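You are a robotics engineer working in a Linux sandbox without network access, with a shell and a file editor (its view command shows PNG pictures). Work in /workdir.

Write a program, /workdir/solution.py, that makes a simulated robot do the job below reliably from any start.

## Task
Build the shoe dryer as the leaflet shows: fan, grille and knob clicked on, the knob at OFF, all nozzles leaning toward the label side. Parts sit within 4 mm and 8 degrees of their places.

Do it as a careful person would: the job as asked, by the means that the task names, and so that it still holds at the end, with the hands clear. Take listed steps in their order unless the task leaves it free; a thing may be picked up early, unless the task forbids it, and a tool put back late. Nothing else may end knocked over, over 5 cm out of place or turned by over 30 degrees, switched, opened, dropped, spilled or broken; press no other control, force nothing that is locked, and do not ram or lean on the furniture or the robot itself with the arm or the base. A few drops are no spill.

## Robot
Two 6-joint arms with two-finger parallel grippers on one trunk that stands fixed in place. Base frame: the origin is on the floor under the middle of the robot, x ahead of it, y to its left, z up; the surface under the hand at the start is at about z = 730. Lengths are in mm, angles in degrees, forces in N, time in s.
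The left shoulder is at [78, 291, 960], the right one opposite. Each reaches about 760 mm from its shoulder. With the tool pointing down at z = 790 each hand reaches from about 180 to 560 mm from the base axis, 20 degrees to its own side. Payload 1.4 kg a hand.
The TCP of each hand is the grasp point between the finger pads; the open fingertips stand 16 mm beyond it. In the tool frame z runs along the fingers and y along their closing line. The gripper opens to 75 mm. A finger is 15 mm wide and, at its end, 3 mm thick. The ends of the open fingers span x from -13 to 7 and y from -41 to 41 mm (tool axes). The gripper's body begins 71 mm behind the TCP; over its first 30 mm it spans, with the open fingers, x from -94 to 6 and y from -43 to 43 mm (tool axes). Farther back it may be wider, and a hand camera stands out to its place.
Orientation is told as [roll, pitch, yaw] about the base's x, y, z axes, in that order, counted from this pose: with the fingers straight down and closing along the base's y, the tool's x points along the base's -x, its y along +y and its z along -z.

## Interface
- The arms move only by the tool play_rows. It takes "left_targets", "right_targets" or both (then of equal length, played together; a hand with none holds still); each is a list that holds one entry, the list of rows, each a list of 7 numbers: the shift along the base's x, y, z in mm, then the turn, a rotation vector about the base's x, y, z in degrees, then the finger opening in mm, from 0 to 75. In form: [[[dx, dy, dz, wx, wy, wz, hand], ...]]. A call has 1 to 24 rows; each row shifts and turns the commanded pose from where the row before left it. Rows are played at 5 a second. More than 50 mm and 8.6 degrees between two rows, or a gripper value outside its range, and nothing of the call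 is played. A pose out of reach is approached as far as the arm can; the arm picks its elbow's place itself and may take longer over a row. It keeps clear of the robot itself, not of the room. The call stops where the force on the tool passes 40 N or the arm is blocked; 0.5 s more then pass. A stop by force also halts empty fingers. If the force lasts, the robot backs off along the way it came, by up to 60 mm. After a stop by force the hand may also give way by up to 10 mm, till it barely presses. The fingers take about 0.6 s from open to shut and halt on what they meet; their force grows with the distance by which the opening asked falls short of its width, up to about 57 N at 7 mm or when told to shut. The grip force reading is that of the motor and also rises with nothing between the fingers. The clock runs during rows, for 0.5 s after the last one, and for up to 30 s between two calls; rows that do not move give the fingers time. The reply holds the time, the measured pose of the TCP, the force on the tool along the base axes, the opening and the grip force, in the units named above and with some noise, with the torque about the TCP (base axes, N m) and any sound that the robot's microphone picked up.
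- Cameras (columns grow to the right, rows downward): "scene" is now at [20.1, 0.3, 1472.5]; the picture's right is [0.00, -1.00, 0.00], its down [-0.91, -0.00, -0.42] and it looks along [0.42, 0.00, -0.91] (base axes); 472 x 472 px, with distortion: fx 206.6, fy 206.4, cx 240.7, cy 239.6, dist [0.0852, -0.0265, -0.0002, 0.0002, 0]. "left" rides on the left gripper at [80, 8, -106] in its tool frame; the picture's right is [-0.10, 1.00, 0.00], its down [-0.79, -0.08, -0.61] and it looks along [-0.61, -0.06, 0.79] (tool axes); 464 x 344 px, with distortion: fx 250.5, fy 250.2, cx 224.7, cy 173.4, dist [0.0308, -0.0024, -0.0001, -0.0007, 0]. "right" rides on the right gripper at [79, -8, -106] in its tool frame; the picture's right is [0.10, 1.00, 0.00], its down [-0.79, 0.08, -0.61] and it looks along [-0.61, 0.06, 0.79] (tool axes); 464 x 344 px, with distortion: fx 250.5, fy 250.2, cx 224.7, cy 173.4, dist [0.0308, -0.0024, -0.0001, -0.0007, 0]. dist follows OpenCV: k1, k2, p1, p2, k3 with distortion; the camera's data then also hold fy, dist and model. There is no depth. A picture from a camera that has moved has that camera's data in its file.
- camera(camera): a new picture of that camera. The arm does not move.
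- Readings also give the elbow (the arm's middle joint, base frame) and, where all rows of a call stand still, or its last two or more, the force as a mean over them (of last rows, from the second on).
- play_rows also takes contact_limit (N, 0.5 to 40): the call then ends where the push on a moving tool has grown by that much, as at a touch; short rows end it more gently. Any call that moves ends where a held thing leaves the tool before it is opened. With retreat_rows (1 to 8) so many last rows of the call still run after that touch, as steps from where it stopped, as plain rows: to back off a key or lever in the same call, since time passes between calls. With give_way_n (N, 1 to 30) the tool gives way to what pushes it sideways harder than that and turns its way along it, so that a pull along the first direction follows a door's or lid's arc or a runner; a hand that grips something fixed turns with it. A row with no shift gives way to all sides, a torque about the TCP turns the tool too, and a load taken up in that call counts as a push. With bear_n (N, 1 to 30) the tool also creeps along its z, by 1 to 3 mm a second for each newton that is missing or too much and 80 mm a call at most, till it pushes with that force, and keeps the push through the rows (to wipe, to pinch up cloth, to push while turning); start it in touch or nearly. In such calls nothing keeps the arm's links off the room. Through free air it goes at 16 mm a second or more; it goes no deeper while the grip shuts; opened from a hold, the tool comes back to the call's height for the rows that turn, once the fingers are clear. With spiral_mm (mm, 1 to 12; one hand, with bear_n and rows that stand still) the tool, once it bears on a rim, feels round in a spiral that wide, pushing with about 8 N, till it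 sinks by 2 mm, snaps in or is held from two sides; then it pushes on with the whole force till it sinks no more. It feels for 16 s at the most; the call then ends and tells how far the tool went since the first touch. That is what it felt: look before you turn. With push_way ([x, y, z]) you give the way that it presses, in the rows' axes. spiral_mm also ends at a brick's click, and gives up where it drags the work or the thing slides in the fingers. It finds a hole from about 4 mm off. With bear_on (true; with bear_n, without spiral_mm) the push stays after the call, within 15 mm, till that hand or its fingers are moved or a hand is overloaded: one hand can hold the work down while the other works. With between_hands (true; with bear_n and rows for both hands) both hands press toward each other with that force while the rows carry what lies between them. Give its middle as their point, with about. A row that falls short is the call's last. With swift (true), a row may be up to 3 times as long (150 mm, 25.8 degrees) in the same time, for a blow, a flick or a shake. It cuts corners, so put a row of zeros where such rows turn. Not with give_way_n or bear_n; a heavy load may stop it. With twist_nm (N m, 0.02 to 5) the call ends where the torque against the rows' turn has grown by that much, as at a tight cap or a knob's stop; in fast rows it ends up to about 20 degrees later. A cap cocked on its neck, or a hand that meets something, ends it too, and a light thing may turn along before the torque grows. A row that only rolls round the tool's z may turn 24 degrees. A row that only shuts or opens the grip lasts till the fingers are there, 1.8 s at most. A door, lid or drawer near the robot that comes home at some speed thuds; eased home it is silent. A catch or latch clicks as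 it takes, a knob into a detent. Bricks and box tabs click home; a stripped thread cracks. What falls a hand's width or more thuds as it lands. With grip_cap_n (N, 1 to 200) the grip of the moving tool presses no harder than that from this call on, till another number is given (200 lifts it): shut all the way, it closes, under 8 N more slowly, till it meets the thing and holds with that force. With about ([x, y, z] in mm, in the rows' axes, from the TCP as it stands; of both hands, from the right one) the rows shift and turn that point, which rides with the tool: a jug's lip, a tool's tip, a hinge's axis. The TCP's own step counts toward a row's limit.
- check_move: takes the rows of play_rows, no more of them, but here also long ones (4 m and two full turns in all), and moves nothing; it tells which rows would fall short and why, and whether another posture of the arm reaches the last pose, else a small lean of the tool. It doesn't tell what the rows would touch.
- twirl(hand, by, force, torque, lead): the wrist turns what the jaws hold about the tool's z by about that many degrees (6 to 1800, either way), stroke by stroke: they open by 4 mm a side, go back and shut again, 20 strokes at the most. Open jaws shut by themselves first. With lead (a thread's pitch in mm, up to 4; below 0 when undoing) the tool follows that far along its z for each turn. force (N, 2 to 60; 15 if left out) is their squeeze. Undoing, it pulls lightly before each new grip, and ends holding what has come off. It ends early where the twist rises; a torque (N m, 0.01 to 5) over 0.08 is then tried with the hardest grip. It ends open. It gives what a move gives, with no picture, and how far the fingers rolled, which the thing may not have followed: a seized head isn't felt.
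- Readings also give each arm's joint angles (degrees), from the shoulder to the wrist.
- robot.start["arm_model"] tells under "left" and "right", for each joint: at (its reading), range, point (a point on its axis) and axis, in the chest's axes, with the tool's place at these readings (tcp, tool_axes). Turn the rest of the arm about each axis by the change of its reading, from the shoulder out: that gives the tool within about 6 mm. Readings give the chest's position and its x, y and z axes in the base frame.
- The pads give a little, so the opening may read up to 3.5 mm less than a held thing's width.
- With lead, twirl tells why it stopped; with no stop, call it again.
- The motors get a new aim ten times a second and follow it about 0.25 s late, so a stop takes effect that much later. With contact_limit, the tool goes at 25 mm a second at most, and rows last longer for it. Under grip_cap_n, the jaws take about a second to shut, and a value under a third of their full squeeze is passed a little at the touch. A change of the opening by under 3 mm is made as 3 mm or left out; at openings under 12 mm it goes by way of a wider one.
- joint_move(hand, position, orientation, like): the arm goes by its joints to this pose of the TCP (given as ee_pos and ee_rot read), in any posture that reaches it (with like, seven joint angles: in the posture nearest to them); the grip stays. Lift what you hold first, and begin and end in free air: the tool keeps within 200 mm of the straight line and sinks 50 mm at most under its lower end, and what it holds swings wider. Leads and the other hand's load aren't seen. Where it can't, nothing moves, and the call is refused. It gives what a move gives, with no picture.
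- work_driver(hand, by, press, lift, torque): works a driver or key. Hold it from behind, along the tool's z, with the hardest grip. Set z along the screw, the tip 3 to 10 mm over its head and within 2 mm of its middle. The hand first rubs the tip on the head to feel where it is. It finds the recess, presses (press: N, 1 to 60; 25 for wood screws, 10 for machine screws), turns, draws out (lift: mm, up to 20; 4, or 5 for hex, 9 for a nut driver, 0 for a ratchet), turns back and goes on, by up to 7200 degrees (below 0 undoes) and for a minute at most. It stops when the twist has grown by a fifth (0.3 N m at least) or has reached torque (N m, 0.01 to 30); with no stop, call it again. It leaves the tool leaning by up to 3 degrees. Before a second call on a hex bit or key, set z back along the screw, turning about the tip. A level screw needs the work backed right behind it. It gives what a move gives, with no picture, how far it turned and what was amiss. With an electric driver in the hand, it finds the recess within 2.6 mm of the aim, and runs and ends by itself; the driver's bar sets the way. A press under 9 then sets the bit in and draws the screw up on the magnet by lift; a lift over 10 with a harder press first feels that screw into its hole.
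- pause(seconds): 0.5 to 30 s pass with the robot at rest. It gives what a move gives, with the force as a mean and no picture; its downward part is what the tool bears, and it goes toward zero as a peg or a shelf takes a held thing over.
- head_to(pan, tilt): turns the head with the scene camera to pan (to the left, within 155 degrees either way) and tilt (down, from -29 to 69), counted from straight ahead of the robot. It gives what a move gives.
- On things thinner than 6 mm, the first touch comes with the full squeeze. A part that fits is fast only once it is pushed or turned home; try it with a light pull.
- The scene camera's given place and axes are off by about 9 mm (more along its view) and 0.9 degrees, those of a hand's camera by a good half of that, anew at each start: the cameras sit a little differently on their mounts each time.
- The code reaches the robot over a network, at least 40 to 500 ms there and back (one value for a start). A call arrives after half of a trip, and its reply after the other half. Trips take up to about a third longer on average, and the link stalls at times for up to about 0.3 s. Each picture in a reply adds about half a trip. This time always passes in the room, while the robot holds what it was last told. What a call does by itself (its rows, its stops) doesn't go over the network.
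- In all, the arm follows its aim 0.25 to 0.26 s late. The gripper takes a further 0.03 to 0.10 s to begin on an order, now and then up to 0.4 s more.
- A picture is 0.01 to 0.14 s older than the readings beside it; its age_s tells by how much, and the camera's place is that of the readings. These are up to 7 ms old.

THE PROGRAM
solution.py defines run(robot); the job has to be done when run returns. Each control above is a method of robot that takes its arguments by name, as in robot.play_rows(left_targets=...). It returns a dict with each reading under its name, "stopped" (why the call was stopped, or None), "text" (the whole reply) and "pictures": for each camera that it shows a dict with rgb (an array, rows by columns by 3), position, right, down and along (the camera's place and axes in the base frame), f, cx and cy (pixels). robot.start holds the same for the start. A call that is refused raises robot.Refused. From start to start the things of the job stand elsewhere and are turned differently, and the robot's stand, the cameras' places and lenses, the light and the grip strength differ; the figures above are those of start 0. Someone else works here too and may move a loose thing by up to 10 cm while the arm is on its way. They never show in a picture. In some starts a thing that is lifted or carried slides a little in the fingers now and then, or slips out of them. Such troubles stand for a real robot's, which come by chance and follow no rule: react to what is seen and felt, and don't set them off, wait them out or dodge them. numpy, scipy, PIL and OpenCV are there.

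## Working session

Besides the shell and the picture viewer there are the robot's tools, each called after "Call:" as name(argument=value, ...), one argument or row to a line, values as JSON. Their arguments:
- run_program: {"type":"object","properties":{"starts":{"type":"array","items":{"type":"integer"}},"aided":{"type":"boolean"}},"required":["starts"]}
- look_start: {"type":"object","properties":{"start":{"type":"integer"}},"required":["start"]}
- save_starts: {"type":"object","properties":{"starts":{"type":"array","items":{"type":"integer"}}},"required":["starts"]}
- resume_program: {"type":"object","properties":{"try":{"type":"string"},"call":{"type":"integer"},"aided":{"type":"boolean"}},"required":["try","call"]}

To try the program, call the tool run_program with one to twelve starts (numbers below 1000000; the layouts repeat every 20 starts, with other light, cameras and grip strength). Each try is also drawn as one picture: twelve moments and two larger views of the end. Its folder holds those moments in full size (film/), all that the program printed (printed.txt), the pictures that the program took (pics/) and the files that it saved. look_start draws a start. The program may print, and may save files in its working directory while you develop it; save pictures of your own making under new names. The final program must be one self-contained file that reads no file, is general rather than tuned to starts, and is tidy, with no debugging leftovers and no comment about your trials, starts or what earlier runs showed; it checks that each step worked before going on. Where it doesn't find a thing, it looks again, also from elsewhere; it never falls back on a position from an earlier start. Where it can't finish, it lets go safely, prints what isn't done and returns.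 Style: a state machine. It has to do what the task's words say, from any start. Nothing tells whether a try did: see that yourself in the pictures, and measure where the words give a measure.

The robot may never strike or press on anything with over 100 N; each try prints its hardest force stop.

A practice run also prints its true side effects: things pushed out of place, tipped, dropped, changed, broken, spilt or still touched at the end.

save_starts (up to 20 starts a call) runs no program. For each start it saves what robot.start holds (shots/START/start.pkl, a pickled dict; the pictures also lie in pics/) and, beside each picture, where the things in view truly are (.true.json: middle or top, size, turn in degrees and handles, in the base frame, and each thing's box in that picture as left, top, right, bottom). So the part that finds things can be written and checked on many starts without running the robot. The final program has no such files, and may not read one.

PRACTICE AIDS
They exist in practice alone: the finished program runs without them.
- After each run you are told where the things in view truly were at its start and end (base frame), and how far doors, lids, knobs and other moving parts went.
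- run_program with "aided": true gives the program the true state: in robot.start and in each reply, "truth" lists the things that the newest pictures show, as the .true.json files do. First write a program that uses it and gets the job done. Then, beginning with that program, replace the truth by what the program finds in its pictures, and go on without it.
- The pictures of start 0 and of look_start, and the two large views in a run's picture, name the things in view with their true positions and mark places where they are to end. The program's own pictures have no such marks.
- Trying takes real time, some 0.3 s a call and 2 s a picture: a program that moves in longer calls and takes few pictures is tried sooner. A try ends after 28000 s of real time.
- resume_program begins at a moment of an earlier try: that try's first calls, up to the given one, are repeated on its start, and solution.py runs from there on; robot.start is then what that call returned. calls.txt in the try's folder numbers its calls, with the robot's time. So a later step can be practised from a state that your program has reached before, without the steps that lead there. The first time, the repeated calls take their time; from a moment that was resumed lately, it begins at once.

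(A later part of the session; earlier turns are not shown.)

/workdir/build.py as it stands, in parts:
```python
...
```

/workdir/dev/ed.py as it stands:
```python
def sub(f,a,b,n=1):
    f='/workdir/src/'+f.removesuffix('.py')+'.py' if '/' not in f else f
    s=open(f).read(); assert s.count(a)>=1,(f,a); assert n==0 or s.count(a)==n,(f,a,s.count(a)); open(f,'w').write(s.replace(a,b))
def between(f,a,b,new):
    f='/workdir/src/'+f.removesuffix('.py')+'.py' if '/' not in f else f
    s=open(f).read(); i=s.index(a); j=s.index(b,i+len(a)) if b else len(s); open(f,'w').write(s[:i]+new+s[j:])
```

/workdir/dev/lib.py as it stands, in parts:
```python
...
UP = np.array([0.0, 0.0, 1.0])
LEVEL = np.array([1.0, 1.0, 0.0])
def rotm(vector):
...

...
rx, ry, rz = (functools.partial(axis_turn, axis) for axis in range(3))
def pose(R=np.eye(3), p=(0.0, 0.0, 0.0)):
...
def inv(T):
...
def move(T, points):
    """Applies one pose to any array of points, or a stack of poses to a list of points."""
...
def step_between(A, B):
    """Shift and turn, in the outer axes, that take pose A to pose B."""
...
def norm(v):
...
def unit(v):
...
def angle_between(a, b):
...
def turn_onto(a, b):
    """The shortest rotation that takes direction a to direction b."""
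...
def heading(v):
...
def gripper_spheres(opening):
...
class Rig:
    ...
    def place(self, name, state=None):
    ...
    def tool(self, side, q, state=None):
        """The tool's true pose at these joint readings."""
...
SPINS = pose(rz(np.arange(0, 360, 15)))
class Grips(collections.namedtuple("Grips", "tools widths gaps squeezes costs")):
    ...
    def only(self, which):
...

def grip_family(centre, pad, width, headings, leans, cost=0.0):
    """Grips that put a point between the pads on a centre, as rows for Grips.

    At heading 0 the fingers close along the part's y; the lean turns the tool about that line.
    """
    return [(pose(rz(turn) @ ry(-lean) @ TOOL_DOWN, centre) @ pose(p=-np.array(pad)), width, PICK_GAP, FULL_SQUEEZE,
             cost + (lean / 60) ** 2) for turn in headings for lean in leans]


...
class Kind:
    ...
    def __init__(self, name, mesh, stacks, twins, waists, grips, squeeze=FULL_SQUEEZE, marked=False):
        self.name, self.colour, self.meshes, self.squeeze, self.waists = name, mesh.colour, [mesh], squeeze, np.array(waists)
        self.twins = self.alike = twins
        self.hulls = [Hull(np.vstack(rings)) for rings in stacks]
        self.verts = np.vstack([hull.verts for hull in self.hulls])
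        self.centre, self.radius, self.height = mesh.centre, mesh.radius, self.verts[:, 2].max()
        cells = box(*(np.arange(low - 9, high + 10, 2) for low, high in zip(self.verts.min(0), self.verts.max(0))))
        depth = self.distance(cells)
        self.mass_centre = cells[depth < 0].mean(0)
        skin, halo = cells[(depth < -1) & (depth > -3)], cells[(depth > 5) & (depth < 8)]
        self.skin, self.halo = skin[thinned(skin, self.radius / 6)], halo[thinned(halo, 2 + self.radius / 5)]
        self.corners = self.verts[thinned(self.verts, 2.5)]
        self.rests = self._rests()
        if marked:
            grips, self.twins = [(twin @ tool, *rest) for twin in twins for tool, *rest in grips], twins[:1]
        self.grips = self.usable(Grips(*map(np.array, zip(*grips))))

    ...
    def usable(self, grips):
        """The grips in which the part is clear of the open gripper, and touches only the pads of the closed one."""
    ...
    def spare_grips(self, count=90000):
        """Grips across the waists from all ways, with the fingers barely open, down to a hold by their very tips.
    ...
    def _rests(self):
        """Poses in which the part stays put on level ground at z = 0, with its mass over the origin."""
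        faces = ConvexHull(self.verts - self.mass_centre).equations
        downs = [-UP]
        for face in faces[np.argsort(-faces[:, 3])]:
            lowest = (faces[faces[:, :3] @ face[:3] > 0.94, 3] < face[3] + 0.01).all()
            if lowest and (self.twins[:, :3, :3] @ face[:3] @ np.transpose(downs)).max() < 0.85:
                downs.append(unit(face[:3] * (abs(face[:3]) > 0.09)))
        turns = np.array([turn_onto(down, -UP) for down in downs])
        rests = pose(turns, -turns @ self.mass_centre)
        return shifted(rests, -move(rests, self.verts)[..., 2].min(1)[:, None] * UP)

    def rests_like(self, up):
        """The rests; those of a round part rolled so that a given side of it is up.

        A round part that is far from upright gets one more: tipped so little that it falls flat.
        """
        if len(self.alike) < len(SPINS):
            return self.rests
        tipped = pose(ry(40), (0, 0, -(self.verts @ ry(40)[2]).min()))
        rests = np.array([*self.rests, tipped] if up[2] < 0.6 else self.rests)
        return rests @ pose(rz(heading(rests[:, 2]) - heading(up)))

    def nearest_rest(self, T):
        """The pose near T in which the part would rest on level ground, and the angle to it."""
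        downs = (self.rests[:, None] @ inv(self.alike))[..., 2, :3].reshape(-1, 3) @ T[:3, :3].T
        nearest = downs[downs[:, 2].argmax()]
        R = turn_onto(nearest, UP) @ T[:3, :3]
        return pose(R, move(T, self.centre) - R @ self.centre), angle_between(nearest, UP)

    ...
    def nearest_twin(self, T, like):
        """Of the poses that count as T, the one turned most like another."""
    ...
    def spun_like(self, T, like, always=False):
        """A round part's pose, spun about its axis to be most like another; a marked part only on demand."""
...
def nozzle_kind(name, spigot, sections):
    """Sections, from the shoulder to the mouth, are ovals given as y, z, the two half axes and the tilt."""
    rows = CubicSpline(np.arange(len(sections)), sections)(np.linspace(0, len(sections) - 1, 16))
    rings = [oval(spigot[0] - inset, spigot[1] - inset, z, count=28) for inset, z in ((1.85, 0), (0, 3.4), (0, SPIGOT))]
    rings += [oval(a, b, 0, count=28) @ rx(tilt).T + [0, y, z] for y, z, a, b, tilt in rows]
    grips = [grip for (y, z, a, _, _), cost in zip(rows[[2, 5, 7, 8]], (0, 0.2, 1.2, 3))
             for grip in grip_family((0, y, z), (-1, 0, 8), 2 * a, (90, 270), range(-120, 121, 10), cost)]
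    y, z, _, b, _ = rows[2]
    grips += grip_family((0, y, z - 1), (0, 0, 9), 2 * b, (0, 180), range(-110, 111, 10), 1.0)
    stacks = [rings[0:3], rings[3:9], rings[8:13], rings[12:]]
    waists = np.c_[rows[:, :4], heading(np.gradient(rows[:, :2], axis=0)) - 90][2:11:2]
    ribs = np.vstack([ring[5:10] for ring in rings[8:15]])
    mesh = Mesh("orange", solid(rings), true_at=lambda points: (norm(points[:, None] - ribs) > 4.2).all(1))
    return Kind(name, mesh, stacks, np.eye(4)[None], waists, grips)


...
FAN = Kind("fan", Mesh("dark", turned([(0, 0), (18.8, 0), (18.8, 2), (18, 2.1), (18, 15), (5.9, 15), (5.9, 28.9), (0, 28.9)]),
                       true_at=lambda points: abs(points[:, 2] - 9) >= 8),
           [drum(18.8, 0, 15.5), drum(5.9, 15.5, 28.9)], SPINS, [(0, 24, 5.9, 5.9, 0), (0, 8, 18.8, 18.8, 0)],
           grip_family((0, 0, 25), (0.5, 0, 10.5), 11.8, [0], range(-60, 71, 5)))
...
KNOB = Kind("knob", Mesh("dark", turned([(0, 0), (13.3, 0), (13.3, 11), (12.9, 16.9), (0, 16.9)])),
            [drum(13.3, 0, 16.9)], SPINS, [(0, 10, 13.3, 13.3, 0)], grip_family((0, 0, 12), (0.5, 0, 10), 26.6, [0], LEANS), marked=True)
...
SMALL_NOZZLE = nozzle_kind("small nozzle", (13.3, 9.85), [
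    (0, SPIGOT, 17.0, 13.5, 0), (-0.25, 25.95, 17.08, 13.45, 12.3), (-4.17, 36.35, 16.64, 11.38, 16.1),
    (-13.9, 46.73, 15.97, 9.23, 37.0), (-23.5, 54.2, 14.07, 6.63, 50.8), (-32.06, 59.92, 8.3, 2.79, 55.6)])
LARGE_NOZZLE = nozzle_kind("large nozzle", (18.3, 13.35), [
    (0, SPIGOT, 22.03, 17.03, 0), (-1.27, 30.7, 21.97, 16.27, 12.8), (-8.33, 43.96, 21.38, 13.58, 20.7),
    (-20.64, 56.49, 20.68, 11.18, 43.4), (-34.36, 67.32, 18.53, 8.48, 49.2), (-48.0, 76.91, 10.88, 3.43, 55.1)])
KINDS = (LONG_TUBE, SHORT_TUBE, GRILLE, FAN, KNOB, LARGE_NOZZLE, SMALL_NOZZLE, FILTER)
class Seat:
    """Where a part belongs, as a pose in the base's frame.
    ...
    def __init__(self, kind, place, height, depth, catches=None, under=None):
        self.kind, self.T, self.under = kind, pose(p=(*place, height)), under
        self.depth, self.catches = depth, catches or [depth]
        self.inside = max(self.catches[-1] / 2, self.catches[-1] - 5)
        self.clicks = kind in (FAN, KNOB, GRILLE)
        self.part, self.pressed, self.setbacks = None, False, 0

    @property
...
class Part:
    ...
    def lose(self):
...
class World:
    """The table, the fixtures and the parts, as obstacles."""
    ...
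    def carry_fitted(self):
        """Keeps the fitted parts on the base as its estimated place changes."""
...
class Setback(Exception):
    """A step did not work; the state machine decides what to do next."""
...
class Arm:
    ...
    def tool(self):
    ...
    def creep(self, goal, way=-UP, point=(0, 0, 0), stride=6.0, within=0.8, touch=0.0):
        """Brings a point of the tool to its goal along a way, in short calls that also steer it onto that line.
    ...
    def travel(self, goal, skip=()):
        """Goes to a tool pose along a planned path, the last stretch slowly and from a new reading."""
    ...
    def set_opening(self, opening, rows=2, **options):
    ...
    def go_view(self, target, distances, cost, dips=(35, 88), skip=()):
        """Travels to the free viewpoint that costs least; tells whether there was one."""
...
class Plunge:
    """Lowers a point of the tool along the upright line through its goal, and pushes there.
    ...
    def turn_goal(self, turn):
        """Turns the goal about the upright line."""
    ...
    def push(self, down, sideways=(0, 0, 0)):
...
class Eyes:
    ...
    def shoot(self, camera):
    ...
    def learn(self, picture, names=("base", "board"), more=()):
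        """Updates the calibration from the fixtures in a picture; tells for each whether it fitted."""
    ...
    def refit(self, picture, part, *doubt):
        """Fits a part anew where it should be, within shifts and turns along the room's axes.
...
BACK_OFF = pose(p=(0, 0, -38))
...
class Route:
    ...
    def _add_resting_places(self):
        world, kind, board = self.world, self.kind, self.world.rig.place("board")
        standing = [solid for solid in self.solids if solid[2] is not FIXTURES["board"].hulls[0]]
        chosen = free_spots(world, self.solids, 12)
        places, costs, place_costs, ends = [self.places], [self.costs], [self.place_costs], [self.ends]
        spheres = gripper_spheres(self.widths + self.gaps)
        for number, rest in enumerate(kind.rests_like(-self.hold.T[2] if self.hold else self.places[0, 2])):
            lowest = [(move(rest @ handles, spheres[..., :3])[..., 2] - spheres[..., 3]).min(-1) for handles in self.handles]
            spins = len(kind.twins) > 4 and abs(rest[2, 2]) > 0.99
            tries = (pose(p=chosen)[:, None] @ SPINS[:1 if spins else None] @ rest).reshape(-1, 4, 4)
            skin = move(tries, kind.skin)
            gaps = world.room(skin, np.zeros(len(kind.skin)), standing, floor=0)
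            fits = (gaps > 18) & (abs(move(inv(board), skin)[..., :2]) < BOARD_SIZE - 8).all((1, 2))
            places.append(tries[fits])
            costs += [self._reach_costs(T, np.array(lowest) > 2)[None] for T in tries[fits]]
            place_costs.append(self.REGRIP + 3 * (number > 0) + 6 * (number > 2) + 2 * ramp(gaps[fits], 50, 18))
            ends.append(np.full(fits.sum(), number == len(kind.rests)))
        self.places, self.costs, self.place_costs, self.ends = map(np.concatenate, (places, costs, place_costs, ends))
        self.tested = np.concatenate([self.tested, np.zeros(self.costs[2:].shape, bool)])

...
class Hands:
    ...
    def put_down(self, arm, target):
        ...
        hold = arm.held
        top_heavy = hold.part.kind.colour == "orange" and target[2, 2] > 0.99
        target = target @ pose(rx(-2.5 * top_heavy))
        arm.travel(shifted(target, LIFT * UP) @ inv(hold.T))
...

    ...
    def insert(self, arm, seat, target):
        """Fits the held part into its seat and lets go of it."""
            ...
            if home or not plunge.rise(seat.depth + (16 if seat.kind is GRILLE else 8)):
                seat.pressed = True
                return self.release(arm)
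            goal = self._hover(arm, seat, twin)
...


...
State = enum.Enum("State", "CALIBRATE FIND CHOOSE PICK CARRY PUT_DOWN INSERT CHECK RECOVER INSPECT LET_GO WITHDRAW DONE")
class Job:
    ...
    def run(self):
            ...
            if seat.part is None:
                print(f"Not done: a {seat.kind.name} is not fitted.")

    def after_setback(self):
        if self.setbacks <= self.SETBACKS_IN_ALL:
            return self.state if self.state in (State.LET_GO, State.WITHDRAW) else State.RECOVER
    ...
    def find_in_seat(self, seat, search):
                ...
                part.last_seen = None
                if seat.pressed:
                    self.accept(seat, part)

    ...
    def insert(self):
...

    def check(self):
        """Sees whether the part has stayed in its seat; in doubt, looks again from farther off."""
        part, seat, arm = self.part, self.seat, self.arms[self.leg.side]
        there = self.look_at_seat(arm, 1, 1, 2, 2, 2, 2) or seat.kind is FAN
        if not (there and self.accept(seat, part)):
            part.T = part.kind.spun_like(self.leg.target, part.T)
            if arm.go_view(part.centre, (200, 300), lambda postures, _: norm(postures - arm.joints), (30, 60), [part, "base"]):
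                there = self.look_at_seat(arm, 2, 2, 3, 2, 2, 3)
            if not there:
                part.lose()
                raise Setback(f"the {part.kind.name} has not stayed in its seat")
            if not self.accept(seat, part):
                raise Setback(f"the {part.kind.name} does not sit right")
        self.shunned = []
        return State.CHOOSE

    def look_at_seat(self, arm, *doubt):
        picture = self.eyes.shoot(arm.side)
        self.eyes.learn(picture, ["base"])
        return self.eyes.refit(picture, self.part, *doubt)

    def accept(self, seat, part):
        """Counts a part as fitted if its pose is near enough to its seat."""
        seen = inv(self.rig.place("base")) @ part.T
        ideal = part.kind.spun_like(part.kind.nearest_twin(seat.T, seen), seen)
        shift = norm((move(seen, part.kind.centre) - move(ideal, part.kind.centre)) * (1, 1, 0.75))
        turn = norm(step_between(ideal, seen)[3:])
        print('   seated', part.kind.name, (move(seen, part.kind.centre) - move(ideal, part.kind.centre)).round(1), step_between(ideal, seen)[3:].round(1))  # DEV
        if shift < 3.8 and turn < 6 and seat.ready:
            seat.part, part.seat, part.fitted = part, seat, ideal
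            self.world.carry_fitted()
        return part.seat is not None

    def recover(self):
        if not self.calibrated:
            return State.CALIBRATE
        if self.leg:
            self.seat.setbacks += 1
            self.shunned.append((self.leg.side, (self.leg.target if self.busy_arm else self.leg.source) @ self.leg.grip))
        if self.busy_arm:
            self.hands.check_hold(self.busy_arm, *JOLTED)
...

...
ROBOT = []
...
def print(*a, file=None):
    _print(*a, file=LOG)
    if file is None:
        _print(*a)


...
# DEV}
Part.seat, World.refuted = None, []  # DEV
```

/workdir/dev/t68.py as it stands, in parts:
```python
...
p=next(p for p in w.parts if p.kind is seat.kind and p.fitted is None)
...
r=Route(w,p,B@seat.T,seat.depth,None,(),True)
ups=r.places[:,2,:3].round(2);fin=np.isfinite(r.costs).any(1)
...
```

View /workdir/runs/042_start30/film/11_1439s.png

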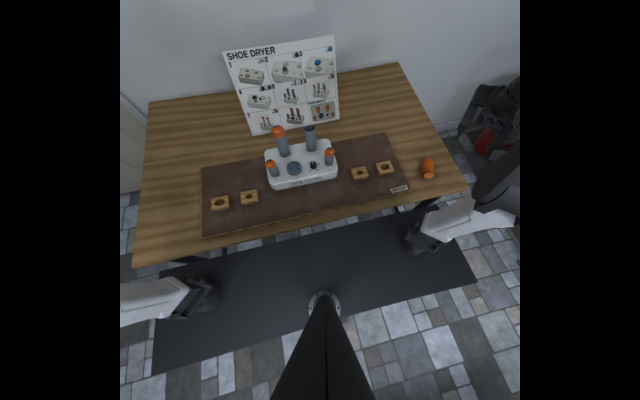

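```bash
cd /workdir/dev; cat > t69.py <<'E'
from t36 import *
import lib
for k in (LARGE_NOZZLE,SMALL_NOZZLE):
    sp=k.spare_grips(40000)
    ok=[]
    S=gripper_spheres(sp.widths+sp.gaps)
    for rest in k.rests:
        ok.append((move(rest@sp.tools,S[...,:3])[...,2]-S[...,3]).min(-1))
    ok=np.array(ok)
    print(k.name,k.rests[:,2,:3].round(2).tolist())
    for i in range(len(ok)):
        row=[]
        for j in range(len(ok)):
            m=np.flatnonzero((ok[i]>2)&(ok[j]>2))
            g=k.usable(sp.only(m[:300])) if len(m) else None
            row.append(f"{len(m):5d}/{(len(g.tools) if g else 0):3d}/{(g.costs.min() if g and len(g.tools) else 0):4.1f}")
        print(*row)
    # basins
    V=k.verts-k.mass_centre
    def settle(u):
        for _ in range(400):
            v=V[(V@u).argmin()];g=-(v-(v@u)*u);u=unit(u-0.012*unit(g))
        return u
    for name,a,b in (('back->side',None,None),):
        back=next(r for r in k.rests[:,2,:3] if r[1]<-.5)
        for tgt in ([1,0.1,0],[0,0,1.],[0,.82,-.57]):
            tgt=unit(np.array(tgt));A=angle_between(back,tgt);ax=unit(np.cross(back,tgt))
            print(tgt.round(2),[(int(A-t),int(angle_between(settle(rotm(ax*t)@back),back))) for t in np.linspace(A-50,A,11)])
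E
python3 t69.py
```

```text
large nozzle [[-0.0, -0.0, 1.0], [-0.0, -0.73, -0.69], [-0.0, 0.89, 0.46], [-0.99, 0.1, 0.0], [0.99, 0.1, 0.0], [-0.0, 0.82, -0.57]]
 4950/180/ 2.8     0/  0/ 0.0  1646/285/ 2.8   247/ 77/ 5.0   245/ 84/ 4.5     0/  0/ 0.0
    0/  0/ 0.0  1920/291/ 2.8     0/  0/ 0.0     3/  3/13.0     5/  5/13.3    89/ 88/ 3.1
 1646/285/ 2.8     0/  0/ 0.0  3788/279/ 2.8    64/ 56/11.3    44/ 36/11.1  1761/272/ 2.9
  247/ 77/ 5.0     3/  3/13.0    64/ 56/11.3  2825/120/ 3.0     0/  0/ 0.0   739/168/ 2.8
  245/ 84/ 4.5     5/  5/13.3    44/ 36/11.1     0/  0/ 0.0  2887/109/ 2.9   691/146/ 3.2
    0/  0/ 0.0    89/ 88/ 3.1  1761/272/ 2.9   739/168/ 2.8   691/146/ 3.2  6051/204/ 3.1
[1.  0.1 0. ] [(50, 3), (45, 3), (40, 3), (35, 4), (30, 3), (25, 94), (20, 94), (15, 94), (10, 94), (5, 93), (0, 94)]
[0. 0. 1.] [(50, 3), (45, 3), (40, 3), (35, 3), (30, 4), (25, 134), (20, 134), (15, 134), (10, 134), (5, 134), (0, 134)]
[ 0.    0.82 -0.57] [(50, 3), (45, 4), (40, 3), (35, 4), (30, 4), (25, 3), (20, 4), (15, 3), (10, 163), (5, 163), (0, 163)]
small nozzle [[-0.0, -0.0, 1.0], [-0.0, 0.92, 0.4], [-0.0, -0.75, -0.66], [-0.99, 0.14, 0.0], [-0.0, 0.83, -0.56]]
 5427/162/ 2.6   992/290/ 2.6     0/  0/ 0.0   185/ 50/ 5.2     0/  0/ 0.0
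  992/290/ 2.6  2986/283/ 2.6     0/  0/ 0.0    27/ 25/13.1  1277/279/ 2.6
    0/  0/ 0.0     0/  0/ 0.0  1484/298/ 2.6     0/  0/ 0.0    11/ 11/ 3.3
  185/ 50/ 5.2    27/ 25/13.1     0/  0/ 0.0  3007/122/ 2.6   560/161/ 2.6
    0/  0/ 0.0  1277/279/ 2.6    11/ 11/ 3.3   560/161/ 2.6  6155/203/ 2.8
[1.  0.1 0. ] [(50, 4), (45, 4), (40, 3), (35, 61), (30, 61), (25, 96), (20, 96), (15, 96), (10, 96), (5, 96), (0, 96)]
[0. 0. 1.] [(50, 3), (45, 3), (40, 3), (35, 3), (30, 3), (25, 3), (20, 131), (15, 131), (10, 131), (5, 131), (0, 131)]
[ 0.    0.82 -0.57] [(50, 3), (45, 3), (40, 3), (35, 3), (30, 3), (25, 3), (20, 4), (15, 161), (10, 162), (5, 161), (0, 162)]
```

```bash
cd /workdir/dev; cat > /tmp/e1.py <<'E'
from ed import *
sub('f_parts','''        self.mass_centre = cells[depth < 0].mean(0)
''','''        self.mass_centre = cells[depth < 0].mean(0) * (0, 1, 1)
''')
between('f_parts','''        """The rests; those of a round part''','''    def nearest_rest''','''        """The rests; those of a round part rolled so that a given side of it is up.

        A round part that is far from upright gets one more, tipped so little that it falls flat.
        So does a nozzle on its back, which no grip can set down quite upright.
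        """
        if len(self.alike) < len(SPINS):
            return np.array([*self.rests, self._tipped(rx(-13))]) if len(self.alike) == 1 and up[1] < -0.5 else self.rests
        rests = np.array([*self.rests, self._tipped(ry(40))] if up[2] < 0.6 else self.rests)
        return rests @ pose(rz(heading(rests[:, 2]) - heading(up)))

    def _tipped(self, R):
        return pose(R, (0, 0, -(self.verts @ R[2]).min()))

''')
sub('k_hands','target[2, 2] > 0.99','target[2, 2] > 0.95')
E
PYTHONPATH=. python3 /tmp/e1.py; cd ..; python3 build.py; cd dev; python3 t68.py; python3 t48.py 042_start30/state978.pkl | head -3; python3 -c "
from lib import *
for k in KINDS: print(k.name,k.rests[:,2,:3].round(2).tolist())"
```

```text
[[-0.0, -0.0, 1.0], [-0.0, -0.73, -0.69], [-0.0, 0.89, 0.46], [0.99, 0.1, 0.0], [-0.99, 0.1, 0.0], [-0.0, 0.82, -0.57]] [ 0.   -9.82 37.59]
[[-0.0, -0.0, 1.0], [-0.0, 0.92, 0.4], [-0.0, -0.75, -0.66], [0.99, 0.14, 0.0], [-0.99, 0.14, 0.0], [-0.0, 0.83, -0.56]] [ 0.   -5.68 30.89]
[-0.99  0.1   0.  ] 211 grips 6 shared src 0 shared goal 0 tested 0
[-0.   -0.73 -0.69] 180 grips 75 shared src 141 shared goal 0 tested 0
[ 0.   -0.22  0.97] 288 grips 139 shared src 0 shared goal 256 tested 0
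[-0. -0.  1.] 253 grips 124 shared src 0 shared goal 196 tested 0
[-0.    0.82 -0.57] 288 grips 68 shared src 0 shared goal 0 tested 0
[-0.    0.89  0.46] 193 grips 99 shared src 0 shared goal 0 tested 0
[0.99 0.1  0.  ] 201 grips 29 shared src 0 shared goal 188 tested 0
([], np.float64(inf))
   large nozzle [ 346. -538.  754.] up [ 0.12 -0.78 -0.61] z [ 0.66 -0.43 -0.61] goal [532. -85. 900.] 422
     src spare 60 finite 73 tested 0
        right 1500 usable 1261 free 625
long tube [[-0.0, -0.0, 1.0], [-0.0, 1.0, 0.0]]
short tube [[-0.0, -0.0, 1.0], [-0.0, 1.0, 0.0]]
grille [[-0.0, -0.0, 1.0], [-0.0, -0.0, -1.0], [0.13, -0.99, 0.0]]
fan [[-0.0, -0.0, 1.0], [0.09, -0.72, -0.69], [0.13, -0.99, 0.0], [-0.0, -0.0, -1.0]]
knob [[-0.0, -0.0, 1.0], [-0.0, -0.0, -1.0], [0.13, 0.99, 0.0]]
large nozzle [[-0.0, -0.0, 1.0], [-0.0, -0.73, -0.69], [-0.0, 0.89, 0.46], [0.99, 0.1, 0.0], [-0.99, 0.1, 0.0], [-0.0, 0.82, -0.57]]
small nozzle [[-0.0, -0.0, 1.0], [-0.0, 0.92, 0.4], [-0.0, -0.75, -0.66], [0.99, 0.14, 0.0], [-0.99, 0.14, 0.0], [-0.0, 0.83, -0.56]]
filter [[-0.0, -0.0, 1.0], [-0.13, 0.99, 0.0]]
```

```bash
cd /workdir/dev; cat >> t68.py <<'E'
S=gripper_spheres(r.widths+r.gaps)
def info(u):
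    i=2+np.flatnonzero((abs(ups[2:]-u)<.03).all(1));f=fin[i].any((0,1));low=(move(r.places[i[0]]@r.grips,S[...,:3])[...,2]-S[...,3]).min(-1);return f,low
fb,lb=info((0,-.73,-.69));ft,lt=info((0,-.22,.97))
for g in range(len(r.grips)):
    d=-r.grips[g][:3,2];a=angle_between(d,UP)
    if d[1]<-.8 and 65<a<105 and abs(d[0])<.2 and g<len(p.kind.grips.tools): print(round(a),r.grips[g][:3,0].round(1),move(r.grips[g],(-1,0,8)).round(),fb[g],round(lb[g]),ft[g],round(lt[g]))
E
python3 t68.py | tail -n +11
```

```text
80 [-0.  -0.2 -1. ] [ 0. -0. 26.] False 722 False 715
90 [-0. -0. -1.] [ 0. -0. 26.] False 741 False 690
100 [ 0.   0.2 -1. ] [ 0. -0. 26.] True 750 False 667
100 [-0.  -0.2  1. ] [ 0. -0. 26.] True 749 False 666
90 [0. 0. 1.] [ 0. -0. 26.] True 748 False 683
80 [0.  0.2 1. ] [ 0. -0. 26.] False 742 False 702
70 [0.  0.3 0.9] [ 0. -0. 26.] False 716 False 723
70 [-0.  -0.3 -0.9] [ 0. -5. 40.] False 695 True 756
80 [-0.  -0.2 -1. ] [ 0. -5. 40.] False 716 False 730
90 [-0. -0. -1.] [ 0. -5. 40.] False 735 False 705
100 [ 0.   0.2 -1. ] [ 0. -5. 40.] True 745 False 681
100 [-0.  -0.2  1. ] [ 0. -5. 40.] True 743 False 681
90 [0. 0. 1.] [ 0. -5. 40.] False 742 False 697
80 [0.  0.2 1. ] [ 0. -5. 40.] False 736 False 717
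70 [0.  0.3 0.9] [ 0. -5. 40.] False 710 False 737
70 [-0.  -0.3 -0.9] [  0. -12.  48.] False 694 True 766
80 [-0.  -0.2 -1. ] [  0. -12.  48.] False 715 False 740
90 [-0. -0. -1.] [  0. -12.  48.] False 734 False 715
100 [ 0.   0.2 -1. ] [  0. -12.  48.] True 744 False 691
100 [-0.  -0.2  1. ] [  0. -12.  48.] False 742 False 690
90 [0. 0. 1.] [  0. -12.  48.] False 741 False 707
80 [0.  0.2 1. ] [  0. -12.  48.] False 735 False 726
70 [0.  0.3 0.9] [  0. -12.  48.] False 709 True 747
70 [-0.  -0.3 -0.9] [  0. -16.  52.] False 694 True 771
80 [-0.  -0.2 -1. ] [  0. -16.  52.] False 715 True 745
90 [-0. -0. -1.] [  0. -16.  52.] False 734 False 720
100 [ 0.   0.2 -1. ] [  0. -16.  52.] True 744 False 696
100 [-0.  -0.2  1. ] [  0. -16.  52.] False 742 False 695
90 [0. 0. 1.] [  0. -16.  52.] False 742 False 712
80 [0.  0.2 1. ] [  0. -16.  52.] False 735 False 731
70 [0.  0.3 0.9] [  0. -16.  52.] False 709 True 752
```

```bash
cd /workdir/dev; cat > /tmp/e1.py <<'E'
from ed import *
between('f_parts','''        """The rests; those of a round part''','''    def nearest_rest''','''        """The rests; those of a round part rolled so that a given side of it is up.

        A round part that is far from upright gets one more: tipped so little that it falls flat.
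        """
        if len(self.alike) < len(SPINS):
            return self.rests
        tipped = pose(ry(40), (0, 0, -(self.verts @ ry(40)[2]).min()))
        rests = np.array([*self.rests, tipped] if up[2] < 0.6 else self.rests)
        return rests @ pose(rz(heading(rests[:, 2]) - heading(up)))

''')
sub('k_hands','target[2, 2] > 0.95','target[2, 2] > 0.99')
sub('f_parts','''    y, z, _, b, _ = rows[2]
''','''    y, z, a, b, _ = rows[2]
    grips += grip_family((0, y, z), (-1, 0, 8), 2 * a, (90, 270), range(130, 231, 10), 4.0, weight=0)
''')
sub('f_parts','headings, leans, cost=0.0):','headings, leans, cost=0.0, weight=1.0):')
sub('f_parts','cost + (lean / 60) ** 2)','cost + weight * (lean / 60) ** 2)')
E
PYTHONPATH=. python3 /tmp/e1.py; cd ..; python3 build.py; cd dev; sed -i '/^S=gripper_spheres(r.widths/,$d' t68.py; python3 t68.py | tail -8; time python3 t48.py 042_start30/state978.pkl | head -3
```

```text
[[-0.0, -0.0, 1.0], [-0.0, 0.92, 0.4], [-0.0, -0.75, -0.66], [0.99, 0.14, 0.0], [-0.99, 0.14, 0.0], [-0.0, 0.83, -0.56]] [ 0.   -5.68 30.89]
[-0.99  0.1   0.  ] 211 grips 6 shared src 0 shared goal 0 tested 0
[-0.   -0.73 -0.69] 180 grips 86 shared src 141 shared goal 0 tested 3
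[-0. -0.  1.] 253 grips 124 shared src 0 shared goal 194 tested 17
[-0.    0.82 -0.57] 288 grips 82 shared src 0 shared goal 0 tested 2
[-0.    0.89  0.46] 193 grips 99 shared src 0 shared goal 0 tested 8
[0.99 0.1  0.  ] 201 grips 29 shared src 0 shared goal 188 tested 0
([(0, np.int64(1), np.int64(276), np.int64(274)), (np.int64(274), np.int64(1), np.int64(195), np.int64(1150)), (np.int64(1150), np.int64(0), np.int64(6), np.int64(491)), (np.int64(491), np.int64(0), np.int64(10), np.int64(23)), (np.int64(23), np.int64(1), np.int64(55), np.int64(1))], np.float64(59.30108626808626))
   large nozzle [ 346. -538.  754.] up [ 0.12 -0.78 -0.61] z [ 0.66 -0.43 -0.61] goal [532. -85. 900.] 444
   ok 59.3 [('right', [310.0, -518.0, 765.0], 9), ('right', [333.0, 7.0, 777.0], 10), ('right', [333.0, 7.0, 777.0], 47), ('right', [325.0, -220.0, 824.0], 55), ('left', [325.0, -220.0, 824.0], 65), ('left', [332.0, -77.0, 751.0], 3), ('left', [332.0, -77.0, 751.0], 43), ('left', [340.0, 128.0, 740.0], 20), ('right', [340.0, 128.0, 740.0], 30), ('right', [532.0, -85.0, 900.0], 30)]
real	0m12.910s
user	0m18.365s
sys	0m0.738s
```

```bash
cd /workdir/dev; python3 -c "
from lib import *
for k in KINDS:
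    out=[]
    for r in k.rests:
        V=move(r,k.verts)-move(r,k.mass_centre); h=-V[:,2].min()
        ups=(rz(np.arange(0,360,30))@ry(8))[...,2]
        out.append((r[2,:3].round(2).tolist(),round(float((-(V@ups.T).min(0)).min()-h),2)))
    print(k.name,out)"
```

```text
long tube [([-0.0, -0.0, 1.0], 1.72), ([-0.0, 1.0, 0.0], 0.11)]
short tube [([-0.0, -0.0, 1.0], 1.49), ([-0.0, 1.0, 0.0], 0.08)]
grille [([-0.0, -0.0, 1.0], 3.89), ([-0.0, -0.0, -1.0], 3.85), ([0.13, -0.99, 0.0], 0.4)]
fan [([-0.0, -0.0, 1.0], 2.52), ([0.09, -0.72, -0.69], 0.12), ([0.13, -0.99, 0.0], 0.28), ([-0.0, -0.0, -1.0], 0.61)]
knob [([-0.0, -0.0, 1.0], 1.75), ([-0.0, -0.0, -1.0], 1.73), ([0.13, 0.99, 0.0], 0.26)]
large nozzle [([-0.0, -0.0, 1.0], -0.13), ([-0.0, -0.73, -0.69], 0.18), ([-0.0, 0.89, 0.46], 0.09), ([0.99, 0.1, 0.0], 0.08), ([-0.99, 0.1, 0.0], 0.08), ([-0.0, 0.82, -0.57], -1.49)]
small nozzle [([-0.0, -0.0, 1.0], 0.02), ([-0.0, 0.92, 0.4], 0.04), ([-0.0, -0.75, -0.66], 0.11), ([0.99, 0.14, 0.0], -0.1), ([-0.99, 0.14, 0.0], -0.1), ([-0.0, 0.83, -0.56], -1.24)]
filter [([-0.0, -0.0, 1.0], 3.04), ([-0.13, 0.99, 0.0], 0.31)]
```

```bash
cd /workdir/dev; cat > /tmp/e1.py <<'E'
from ed import *
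between('f_parts','''        faces = ConvexHull(self.verts - self.mass_centre)''','''                downs.append''','''        verts = self.verts - self.mass_centre
        faces, downs = ConvexHull(verts).equations, [-UP]
        for face in faces[np.argsort(-faces[:, 3])]:
            lowest = (faces[faces[:, :3] @ face[:3] > 0.94, 3] < face[3] + 0.01).all()
            nudged = (turn_onto(UP, face[:3]) @ SPINS[:, :3, :3] @ ry(8))[..., 2]
            steady = lowest and (nudged @ verts.T).max(1).min() > -face[3] - 0.7
            if steady and (self.twins[:, :3, :3] @ face[:3] @ np.transpose(downs)).max() < 0.85:
''')
between('f_parts','''        """The rests; those of a round part''','''    def nearest_rest''','''        """The rests; those of a round part rolled so that a given side of it is up.

        A round part that is far from upright gets one more, tipped so little that it falls flat. So does
        a nozzle on its back, which no grip can stand up: set on its mouth, it tips onto its belly.
        """
        if len(self.alike) < len(SPINS):
            return np.array([*self.rests, self._tipped(rx(120))]) if len(self.alike) == 1 and up[1] + up[2] < -0.4 else self.rests
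        rests = np.array([*self.rests, self._tipped(ry(40))] if up[2] < 0.6 else self.rests)
        return rests @ pose(rz(heading(rests[:, 2]) - heading(up)))

    def _tipped(self, R):
        return pose(R, -(R @ self.mass_centre) * LEVEL - (self.verts @ R[2]).min() * UP)

''')
sub('j_plan','+ 6 * (number > 2) + 2 *','+ 6 * (number > 2) + 14 * (number > 4) + 2 *')
E
PYTHONPATH=. python3 /tmp/e1.py; cd ..; python3 build.py; cd dev; python3 -c "
from lib import *
for k in KINDS: print(k.name,k.rests[:,2,:3].round(2).tolist())"; time python3 t48.py 042_start30/state978.pkl | head -3; sed -n 1,40p t22.py
```

```text
long tube [[-0.0, -0.0, 1.0], [-0.0, 1.0, 0.0]]
short tube [[-0.0, -0.0, 1.0], [-0.0, 1.0, 0.0]]
grille [[-0.0, -0.0, 1.0], [-0.0, -0.0, -1.0], [0.13, -0.99, 0.0]]
fan [[-0.0, -0.0, 1.0], [0.09, -0.72, -0.69], [0.13, -0.99, 0.0], [-0.0, -0.0, -1.0]]
knob [[-0.0, -0.0, 1.0], [-0.0, -0.0, -1.0], [0.13, 0.99, 0.0]]
large nozzle [[-0.0, -0.0, 1.0], [-0.0, -0.73, -0.69], [-0.0, 0.89, 0.46], [0.99, 0.1, 0.0], [-0.99, 0.1, 0.0]]
small nozzle [[-0.0, -0.0, 1.0], [-0.0, 0.92, 0.4], [-0.0, -0.75, -0.66], [0.99, 0.14, 0.0], [-0.99, 0.14, 0.0]]
filter [[-0.0, -0.0, 1.0], [-0.13, 0.99, 0.0]]
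   large nozzle [ 346. -538.  754.] up [ 0.12 -0.78 -0.61] z [ 0.66 -0.43 -0.61] goal [532. -85. 900.] 444
   ok 48.1 [('right', [310.0, -518.0, 765.0], 9), ('right', [492.0, -353.0, 777.0], 10), ('right', [492.0, -353.0, 777.0], 37), ('right', [313.0, 22.0, 821.0], 70)]
from t14 import *
import time,os
KN={'black fan rotor':FAN,'blue air filter':FILTER,'grey fan grille':GRILLE,'black timer knob':KNOB,'short air tube':SHORT_TUBE,'long air tube':LONG_TUBE,'small orange nozzle':SMALL_NOZZLE,'large orange nozzle':LARGE_NOZZLE}
def fake(s):
    rig=Rig(pickle.load(open(f'/workdir/shots/{s%20}/start.pkl','rb')));w=World(rig);w.unknown_below=0;th=truth(s)
    for t in [t for t in truth(s%20+0) if 'board' in t['name']]+th:
        for n in ('base','board'):
            if n in t['name']: rig.put(n,[*t['centre'][:2],t['yaw']])
    rig.put('leaflet',[rig.place('board')[0,3]+260,rig.place('board')[1,3],0])
    for t in th:
        if t['name'] in KN:
            k=KN[t['name']];p=Part(k);r=min(k.rests,key=lambda r:abs(angle_between(r[:3,2],UP)-t['tilt']));T=pose(rz(t['yaw']))@r
            T=shifted(T,t['centre']-move(T,k.centre));v=move(T,k.verts);T[2,3]+=(w.ground(v)-v[:,2]).max();p.T=T;p.tilt=t['tilt'];w.parts.append(p)
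    return w
if __name__=='__main__':
  for s in map(int,sys.argv[1:]):
    w=fake(s);B=w.rig.place('base');print('layout',s)
    for step in leaflet_steps():
        for seat in step:
            c=[p for p in w.parts if p.kind is seat.kind and p.fitted is None]
            if not c: continue
            p=min(c,key=lambda p:abs(p.centre[1]-(B@seat.T)[1,3]));t=time.time();leg=next_leg(w,p,B@seat.T,seat.depth,None,())
            if leg is None or leg.cost>float(os.environ.get('C',7)) or len(CHAINS)>1: print('  ',seat.kind.name,p.tilt,CHAINS,round(time.time()-t,1))
            p.T=B@seat.T;p.fitted=seat.T
real	0m9.815s
user	0m12.293s
sys	0m0.739s
```

```bash
cd /workdir/dev; for s in 23 28 30; do grep -n -A3 "seated knob" ../runs/042_start$s/log.txt | grep "CHOOSE\|seated" | cut -c1-100; done; cat > x_knob.py <<'E'
seat=next(s for s in job.seats if s.kind is KNOB);part=seat.part;leg=job.leg;arm=job.arms[leg.side]
print('leg',leg.side,leg.width)
for turn in (20,-12):
    grip=KNOB.spun_like(part.T,leg.target,True)@leg.grip
    arm.set_opening(leg.width+12,grip_cap_n=25.0)
    arm.travel(grip@BACK_OFF)
    arm.creep(grip@pose(p=(0,0,-34)),grip[:3,2],within=1.5)
    arm.creep(grip@pose(p=(0,0,-2)),grip[:3,2],stride=8,touch=4)
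    job.look_at_seat.__func__
    job.part=part;print('before',job.look_at_seat(arm,1,1,1,1,1,1),heading((inv(job.rig.place('base'))@part.T)[:3,0]))
    arm.set_opening(0,rows=6);print('width',arm.width)
    plunge=Plunge(arm,arm.tool,move(inv(arm.tool)@part.T,(0,0,0)));t0=arm.tool
    for k in range(4):
        plunge.turn_goal(turn/4);plunge.push(1)
        print('turned',step_between(t0,arm.tool).round(1),arm.reply[leg.side+'_moment'],arm.reply.get('heard'))
    arm.set_opening(leg.width+12,rows=4)
    arm.creep(arm.tool@BACK_OFF,-arm.tool[:3,2],within=3)
    print('after',job.look_at_seat(arm,1,1,1,1,1,1),heading((inv(job.rig.place('base'))@part.T)[:3,0]),heading(job.rig.place('base')[:3,0]))
    if turn==20: continue
E
```

```text
410:   seated knob [-0.4  0.5 -0.8] [-0.7  0.2 -1.2]
411-457 CHOOSE 765.4
365:   seated knob [ 0.7  1.3 -0.9] [-0.2  0.2  1. ]
366-463 CHOOSE 724.8
382:   seated knob [-0.6  0.1 -2.1] [-0.3  0.5 -0.1]
383-482 CHOOSE 730.1
```

```bash
cd /workdir; python3 build.py dev; echo "042_start28/state463.pkl x_knob.py" > dev/resume.txt
```

```text
(no output)
```

Call:
resume_program(
  try="042_start28",
  call=463,
)

```text
start 28: the program ran to its end; ended at 789 s after 54 calls; force stops 0; side effects: none; picture: runs/043_start28/film.png
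truly, at the start (base frame, mm): white dryer base middle [546.0, -88.0, 775.0], turned -2.0 degrees; blue air filter middle [337.0, 104.0, 747.0], turned -119.0 degrees; short air tube middle [618.0, 182.0, 777.0], turned 126.0 degrees; small orange nozzle middle [407.0, 139.0, 771.0], turned 93.0 degrees; short air tube middle [636.0, -281.0, 777.0], turned -56.0 degrees; small orange nozzle middle [416.0, -287.0, 771.0], turned 110.0 degrees; long air tube middle [672.0, 298.0, 795.0], turned -54.0 degrees; large orange nozzle middle [447.0, 251.0, 780.0], turned -144.0 degrees; long air tube middle [353.0, -377.0, 805.0], turned -98.0 degrees; large orange nozzle middle [479.0, -372.0, 780.0], turned -125.0 degrees; black fan rotor middle [446.0, 364.0, 754.0], turned 133.0 degrees; grey fan grille middle [320.0, -112.0, 749.0], turned 78.0 degrees; black timer knob middle [368.0, -208.0, 748.0], turned -162.0 degrees; brown work board middle [485.0, -52.0, 744.0], turned -91.0 degrees
truly, at the end (base frame, mm): white dryer base middle [546.0, -88.0, 775.0], turned -2.0 degrees; blue air filter middle [513.0, -125.0, 807.0], turned -107.0 degrees; short air tube middle [618.0, 182.0, 777.0], turned 126.0 degrees; small orange nozzle middle [407.0, 139.0, 771.0], turned 93.0 degrees; short air tube middle [636.0, -281.0, 777.0], turned -56.0 degrees; small orange nozzle middle [416.0, -287.0, 771.0], turned 110.0 degrees; long air tube middle [672.0, 298.0, 795.0], turned -54.0 degrees; large orange nozzle middle [447.0, 251.0, 780.0], turned -144.0 degrees; long air tube middle [353.0, -377.0, 805.0], turned -98.0 degrees; large orange nozzle middle [479.0, -372.0, 780.0], turned -125.0 degrees; black fan rotor middle [513.0, -124.0, 784.0], turned 67.0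 degrees; grey fan grille middle [319.0, -112.0, 748.0], turned 78.0 degrees; black timer knob middle [589.0, -131.0, 809.0], turned -1.0 degrees; brown work board middle [485.0, -52.0, 744.0], turned -91.0 degrees; dryer leaflet middle [860.0, -41.0, 863.0], turned -88.0 degrees
leg right 25.2
before True 1.131039292390452
width 25.8
turned [ 0.4 -1.1 -0.  -0.6  0.   3.8] [0.0, 0.01, -0.15] None
turned [ 1.3 -1.7  0.1 -0.3  0.6  7.9] [0.05, -0.05, -0.36] None
turned [ 2.5 -0.8  0.2 -0.3  0.7 12.8] [-0.03, -0.07, -0.48] None
turned [ 3.  -0.9  0.2 -0.   0.2 18.6] [-0.04, -0.04, -0.25] None
after True 1.8325576045623566 -2.313670576035115
before True 0.5127697203943935
width 25.6
turned [-0.1 -0.6 -0.6  0.  -0.5 -1.7] [0.07, 0.03, 0.26] None
turned [ 0.1  0.1 -1.2  0.1 -0.3 -4.7] [-0.01, 0.02, 0.23] None
turned [ 0.4  1.5 -1.1 -0.1 -0.4 -7.6] [0.04, 0.01, 0.25] None
turned [  0.3   1.8  -1.3   0.1  -0.6 -10.8] [0.01, 0.03, 0.29] None
after True 1.5574606623203742 -2.2955627643885963
```

```bash
cd /workdir/dev; : > resume.txt; cat > /tmp/e1.py <<'E'
from ed import *
between('l_job','''    def check(self):''','''    def recover(self):''','''    def check(self):
        """Sees whether the part sits right. What has clicked on stays on; the fan cannot be told from its dark well."""
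        part, seat = self.part, self.seat
        if seat.clicked or seat.kind is FAN:
            self.accept(seat, part)
        there = seat.kind is not FAN and self.look_at_seat(self.arms[self.leg.side])
        right = there and self.sits_right(seat, part)
        if part.seat:
            seat.askew = there and not right
        elif not there:
            part.lose()
            raise Setback(f"the {part.kind.name} has not stayed in its seat")
        elif not right:
            raise Setback(f"the {part.kind.name} does not sit right")
        self.accept(seat, part)
        self.shunned = []
        return State.CHOOSE

    def look_at_seat(self, arm):
        """Fits the part that was just let go of; in doubt, again from farther off. Tells whether it is there."""
        part = self.part

        def look(*doubt):
            picture = self.eyes.shoot(arm.side)
            self.eyes.learn(picture, ["base"])
            return self.eyes.refit(picture, part, *doubt)

        there = look(1, 1, 2, 2, 2, 2)
        if not (there and self.sits_right(self.seat, part)):
            part.T = self.rig.place("base") @ self.seat.nearest(inv(self.rig.place("base")) @ part.T)
            if arm.go_view(part.centre, (200, 300), lambda postures, _: norm(postures - arm.joints), (30, 60), [part, "base"]):
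                return look(2, 2, 3, 2, 2, 3)
        return there

    def sits_right(self, seat, part):
        seen = inv(self.rig.place("base")) @ part.T
        ideal = seat.nearest(seen)
        shift = move(seen, part.kind.centre) - move(ideal, part.kind.centre)
        print('   seated', part.kind.name, shift.round(1), step_between(ideal, seen)[3:].round(1))  # DEV
        return norm(shift * (1, 1, 0.75)) < 3.8 and norm(step_between(ideal, seen)[3:]) < 6 and seat.ready

    def accept(self, seat, part):
        """Counts a part as fitted."""
        seat.part, part.seat, part.fitted = part, seat, seat.nearest(inv(self.rig.place("base")) @ part.T)
        self.world.carry_fitted()

''')
sub('l_job','''                if seat.pressed:
                    self.accept(seat, part)''','''                if seat.pressed and self.sits_right(seat, part):
                    self.accept(seat, part)''')
sub('l_job','''                print(f"Not done: a {seat.kind.name} is not fitted.")
''','''                print(f"Not done: a {seat.kind.name} is not fitted.")
            elif seat.askew:
                print(f"Not done: the {seat.kind.name} has clicked on, but looks askew.")
''')
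sub('f_parts','''        self.part, self.pressed, self.setbacks = None, False, 0
''','''        self.part, self.setbacks = None, 0
        self.pressed = self.clicked = self.askew = False

    def nearest(self, T):
        """Of the poses that count as seated, the one turned most like T."""
        return self.kind.spun_like(self.kind.nearest_twin(self.T, T), T)
''')
sub('k_hands','''                seat.pressed = True
''','''                seat.pressed, seat.clicked = True, seat.clicks and plunge.clicked
''')
sub('z_dev','Part.seat, World.refuted = None, []  # DEV','Seat.clicked = Seat.askew = False  # DEV')
E
PYTHONPATH=. python3 /tmp/e1.py; cd ..; python3 build.py dev; cd dev; (C=16 OMP_NUM_THREADS=1 python3 t22.py 0 1 2 3 4 5 6 7 8 9 > /tmp/o0.txt & C=16 OMP_NUM_THREADS=1 python3 t22.py 10 11 12 13 14 15 16 17 18 19 > /tmp/o1.txt; wait); cat /tmp/o0.txt /tmp/o1.txt | sed -E "s/\[\('(left|right)'[^]]*\][^]]*(\][^]]*)*\]\)/.../" | cut -c1-110 | tr '\n' ' ' | sed 's/layout/\nlayout/g'
```

```text
layout 0 
layout 1 
layout 2 
layout 3 
layout 4 
layout 5 
layout 6    knob 87 [(37.5, ...] 32.4 
layout 7    small nozzle 0 [None, None] 9.5    large nozzle 64 [None, None] 10.0 
layout 8    small nozzle 0 [None, (13.3, ...] 11.5    large nozzle 0 [(21.7, ...] 10.9 
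layout 9    short tube 90 [None, (23.8, ...] 9.4 
layout 10    large nozzle 128 [(49.3, ...] 11.8 
layout 11 
layout 12 
layout 13    short tube 90 [None, (13.8, ...] 7.2    small nozzle 0 [None, None] 9.7    large nozzle 70 [None, None] 6.9    large nozzle 0 [None, (7.6, ...] 7.3 
layout 14 
layout 15 
layout 16 
layout 17    knob 85 [(21.4, ...] 12.9    large nozzle 128 [(48.4, ...] 12.6 
layout 18 
layout 19    long tube 90 [None, (16.4, ...] 8.1    large nozzle 128 [(48.9, ...] 12.0 
```

```bash
cd /workdir/dev; (OMP_NUM_THREADS=1 python3 t48.py 7:nozzle > /tmp/o0.txt & OMP_NUM_THREADS=1 python3 t48.py 13:nozzle > /tmp/o1.txt; wait); cat /tmp/o0.txt /tmp/o1.txt | cut -c1-170 | grep -v "^           "; grep "nozzle \[(" ../runs/041_start27/log.txt | cut -c1-200 | head; grep -n "nozzle \[0" ../runs/042_start33/log.txt | head -4
```

```text
layout 7
   small nozzle [416. 137. 761.] up [-0. -0.  1.] z [-0.  0.  1.] goal [496.  37. 845.] 478
     src spare 120 finite 274 tested 0
        left 1500 usable 791 free 477
        right 1500 usable 922 free 400
     goal spare 120 finite 263 tested 0
        left 1500 usable 593 free 591
        right 1500 usable 676 free 555
   small nozzle [ 437. -302.  761.] up [-0. -0.  1.] z [ 0. -0.  1.] goal [ 496. -179.  845.] 463
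   ok 0.2 [('right', [447.0, -302.0, 730.0], 10), ('right', [496.0, -179.0, 845.0], 10)]
   large nozzle [406. 224. 744.] up [-0.    0.89  0.46] z [-0.86  0.21  0.46] goal [581. -16. 900.] 504
     src spare 120 finite 197 tested 42
        left 1500 usable 1185 free 923
        right 1500 usable 612 free 197
     goal spare 120 finite 237 tested 45
        left 1500 usable 694 free 620
        right 1500 usable 673 free 485
   large nozzle [ 494. -496.  770.] up [-0. -0.  1.] z [0. 0. 1.] goal [ 581. -126.  900.] 404
   ok 1.5 [('right', [503.0, -482.0, 730.0], 40), ('right', [581.0, -126.0, 900.0], 40)]
layout 13
   small nozzle [435. 250. 761.] up [-0. -0.  1.] z [ 0. -0.  1.] goal [495. 128. 845.] 476
   ok 0.3 [('left', [445.0, 250.0, 730.0], 10), ('left', [495.0, 128.0, 845.0], 10)]
   small nozzle [ 512. -233.  761.] up [-0. -0.  1.] z [-0. -0.  1.] goal [495. -88. 845.] 418
     src spare 60 finite 99 tested 31
        left 1500 usable 444 free 0
        right 1500 usable 920 free 353
     goal spare 120 finite 251 tested 48
        left 1500 usable 716 free 562
        right 1500 usable 616 free 577
   large nozzle [484. 456. 744.] up [-0.    0.89  0.46] z [0.18 0.87 0.46] goal [580.  75. 900.] 444
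     src spare 60 finite 134 tested 0
        left 1500 usable 1111 free 822
     goal spare 120 finite 236 tested 0
        left 1500 usable 643 free 574
        right 1500 usable 777 free 569
   large nozzle [ 494. -383.  770.] up [-0. -0.  1.] z [-0. -0.  1.] goal [580. -35. 900.] 404
   ok 7.6 [('right', [483.0, -395.0, 730.0], 64), ('right', [580.0, -35.0, 900.0], 64)]
   small nozzle [(0.2, [('right', [448.0, -302.0, 744.0], 10), ('right', [497.0, -180.0, 846.0], 10)])]
   small nozzle [(8.5, [('left', [408.0, 137.0, 740.0], 2), ('left', [366.0, 83.0, 741.0], 0), ('right', [366.0, 83.0, 741.0], 40), ('right', [497.0, 36.0, 846.0], 40)])]
   small nozzle [(1.1, [('right', [366.0, 84.0, 741.0], 40), ('right', [498.0, 36.0, 846.0], 40)])]
   large nozzle [(1.5, [('right', [504.0, -483.0, 740.0], 40), ('right', [583.0, -127.0, 901.0], 40)])]
   large nozzle [(10.2, [('left', [450.0, 213.0, 753.0], 55), ('left', [370.0, 69.0, 741.0], 10), ('left', [370.0, 69.0, 741.0], 50), ('left', [582.0, -16.0, 901.0], 50)])]
   large nozzle [(2.3, [('left', [370.0, 70.0, 740.0], 50), ('left', [583.0, -17.0, 901.0], 50)])]
12:    large nozzle [0.89] [ 496. -383.  781.]
13:    large nozzle [0.86] [492. 457. 750.]
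14:    small nozzle [0.9] [ 515. -232.  772.]
15:    small nozzle [0.95] [442. 252. 776.]
```

```bash
cd /workdir; python3 - <<'E'
import sys; sys.path.insert(0,'dev')
from ed import *
sub('z_dev','    if file is None:\n','    if file is None and not (ROBOT and str(a[0]).startswith(" ")):\n')
E
python3 build.py dev; cat dev/resume.txt dev/experiment.txt dev/setbacks.txt
```

```text
30
```

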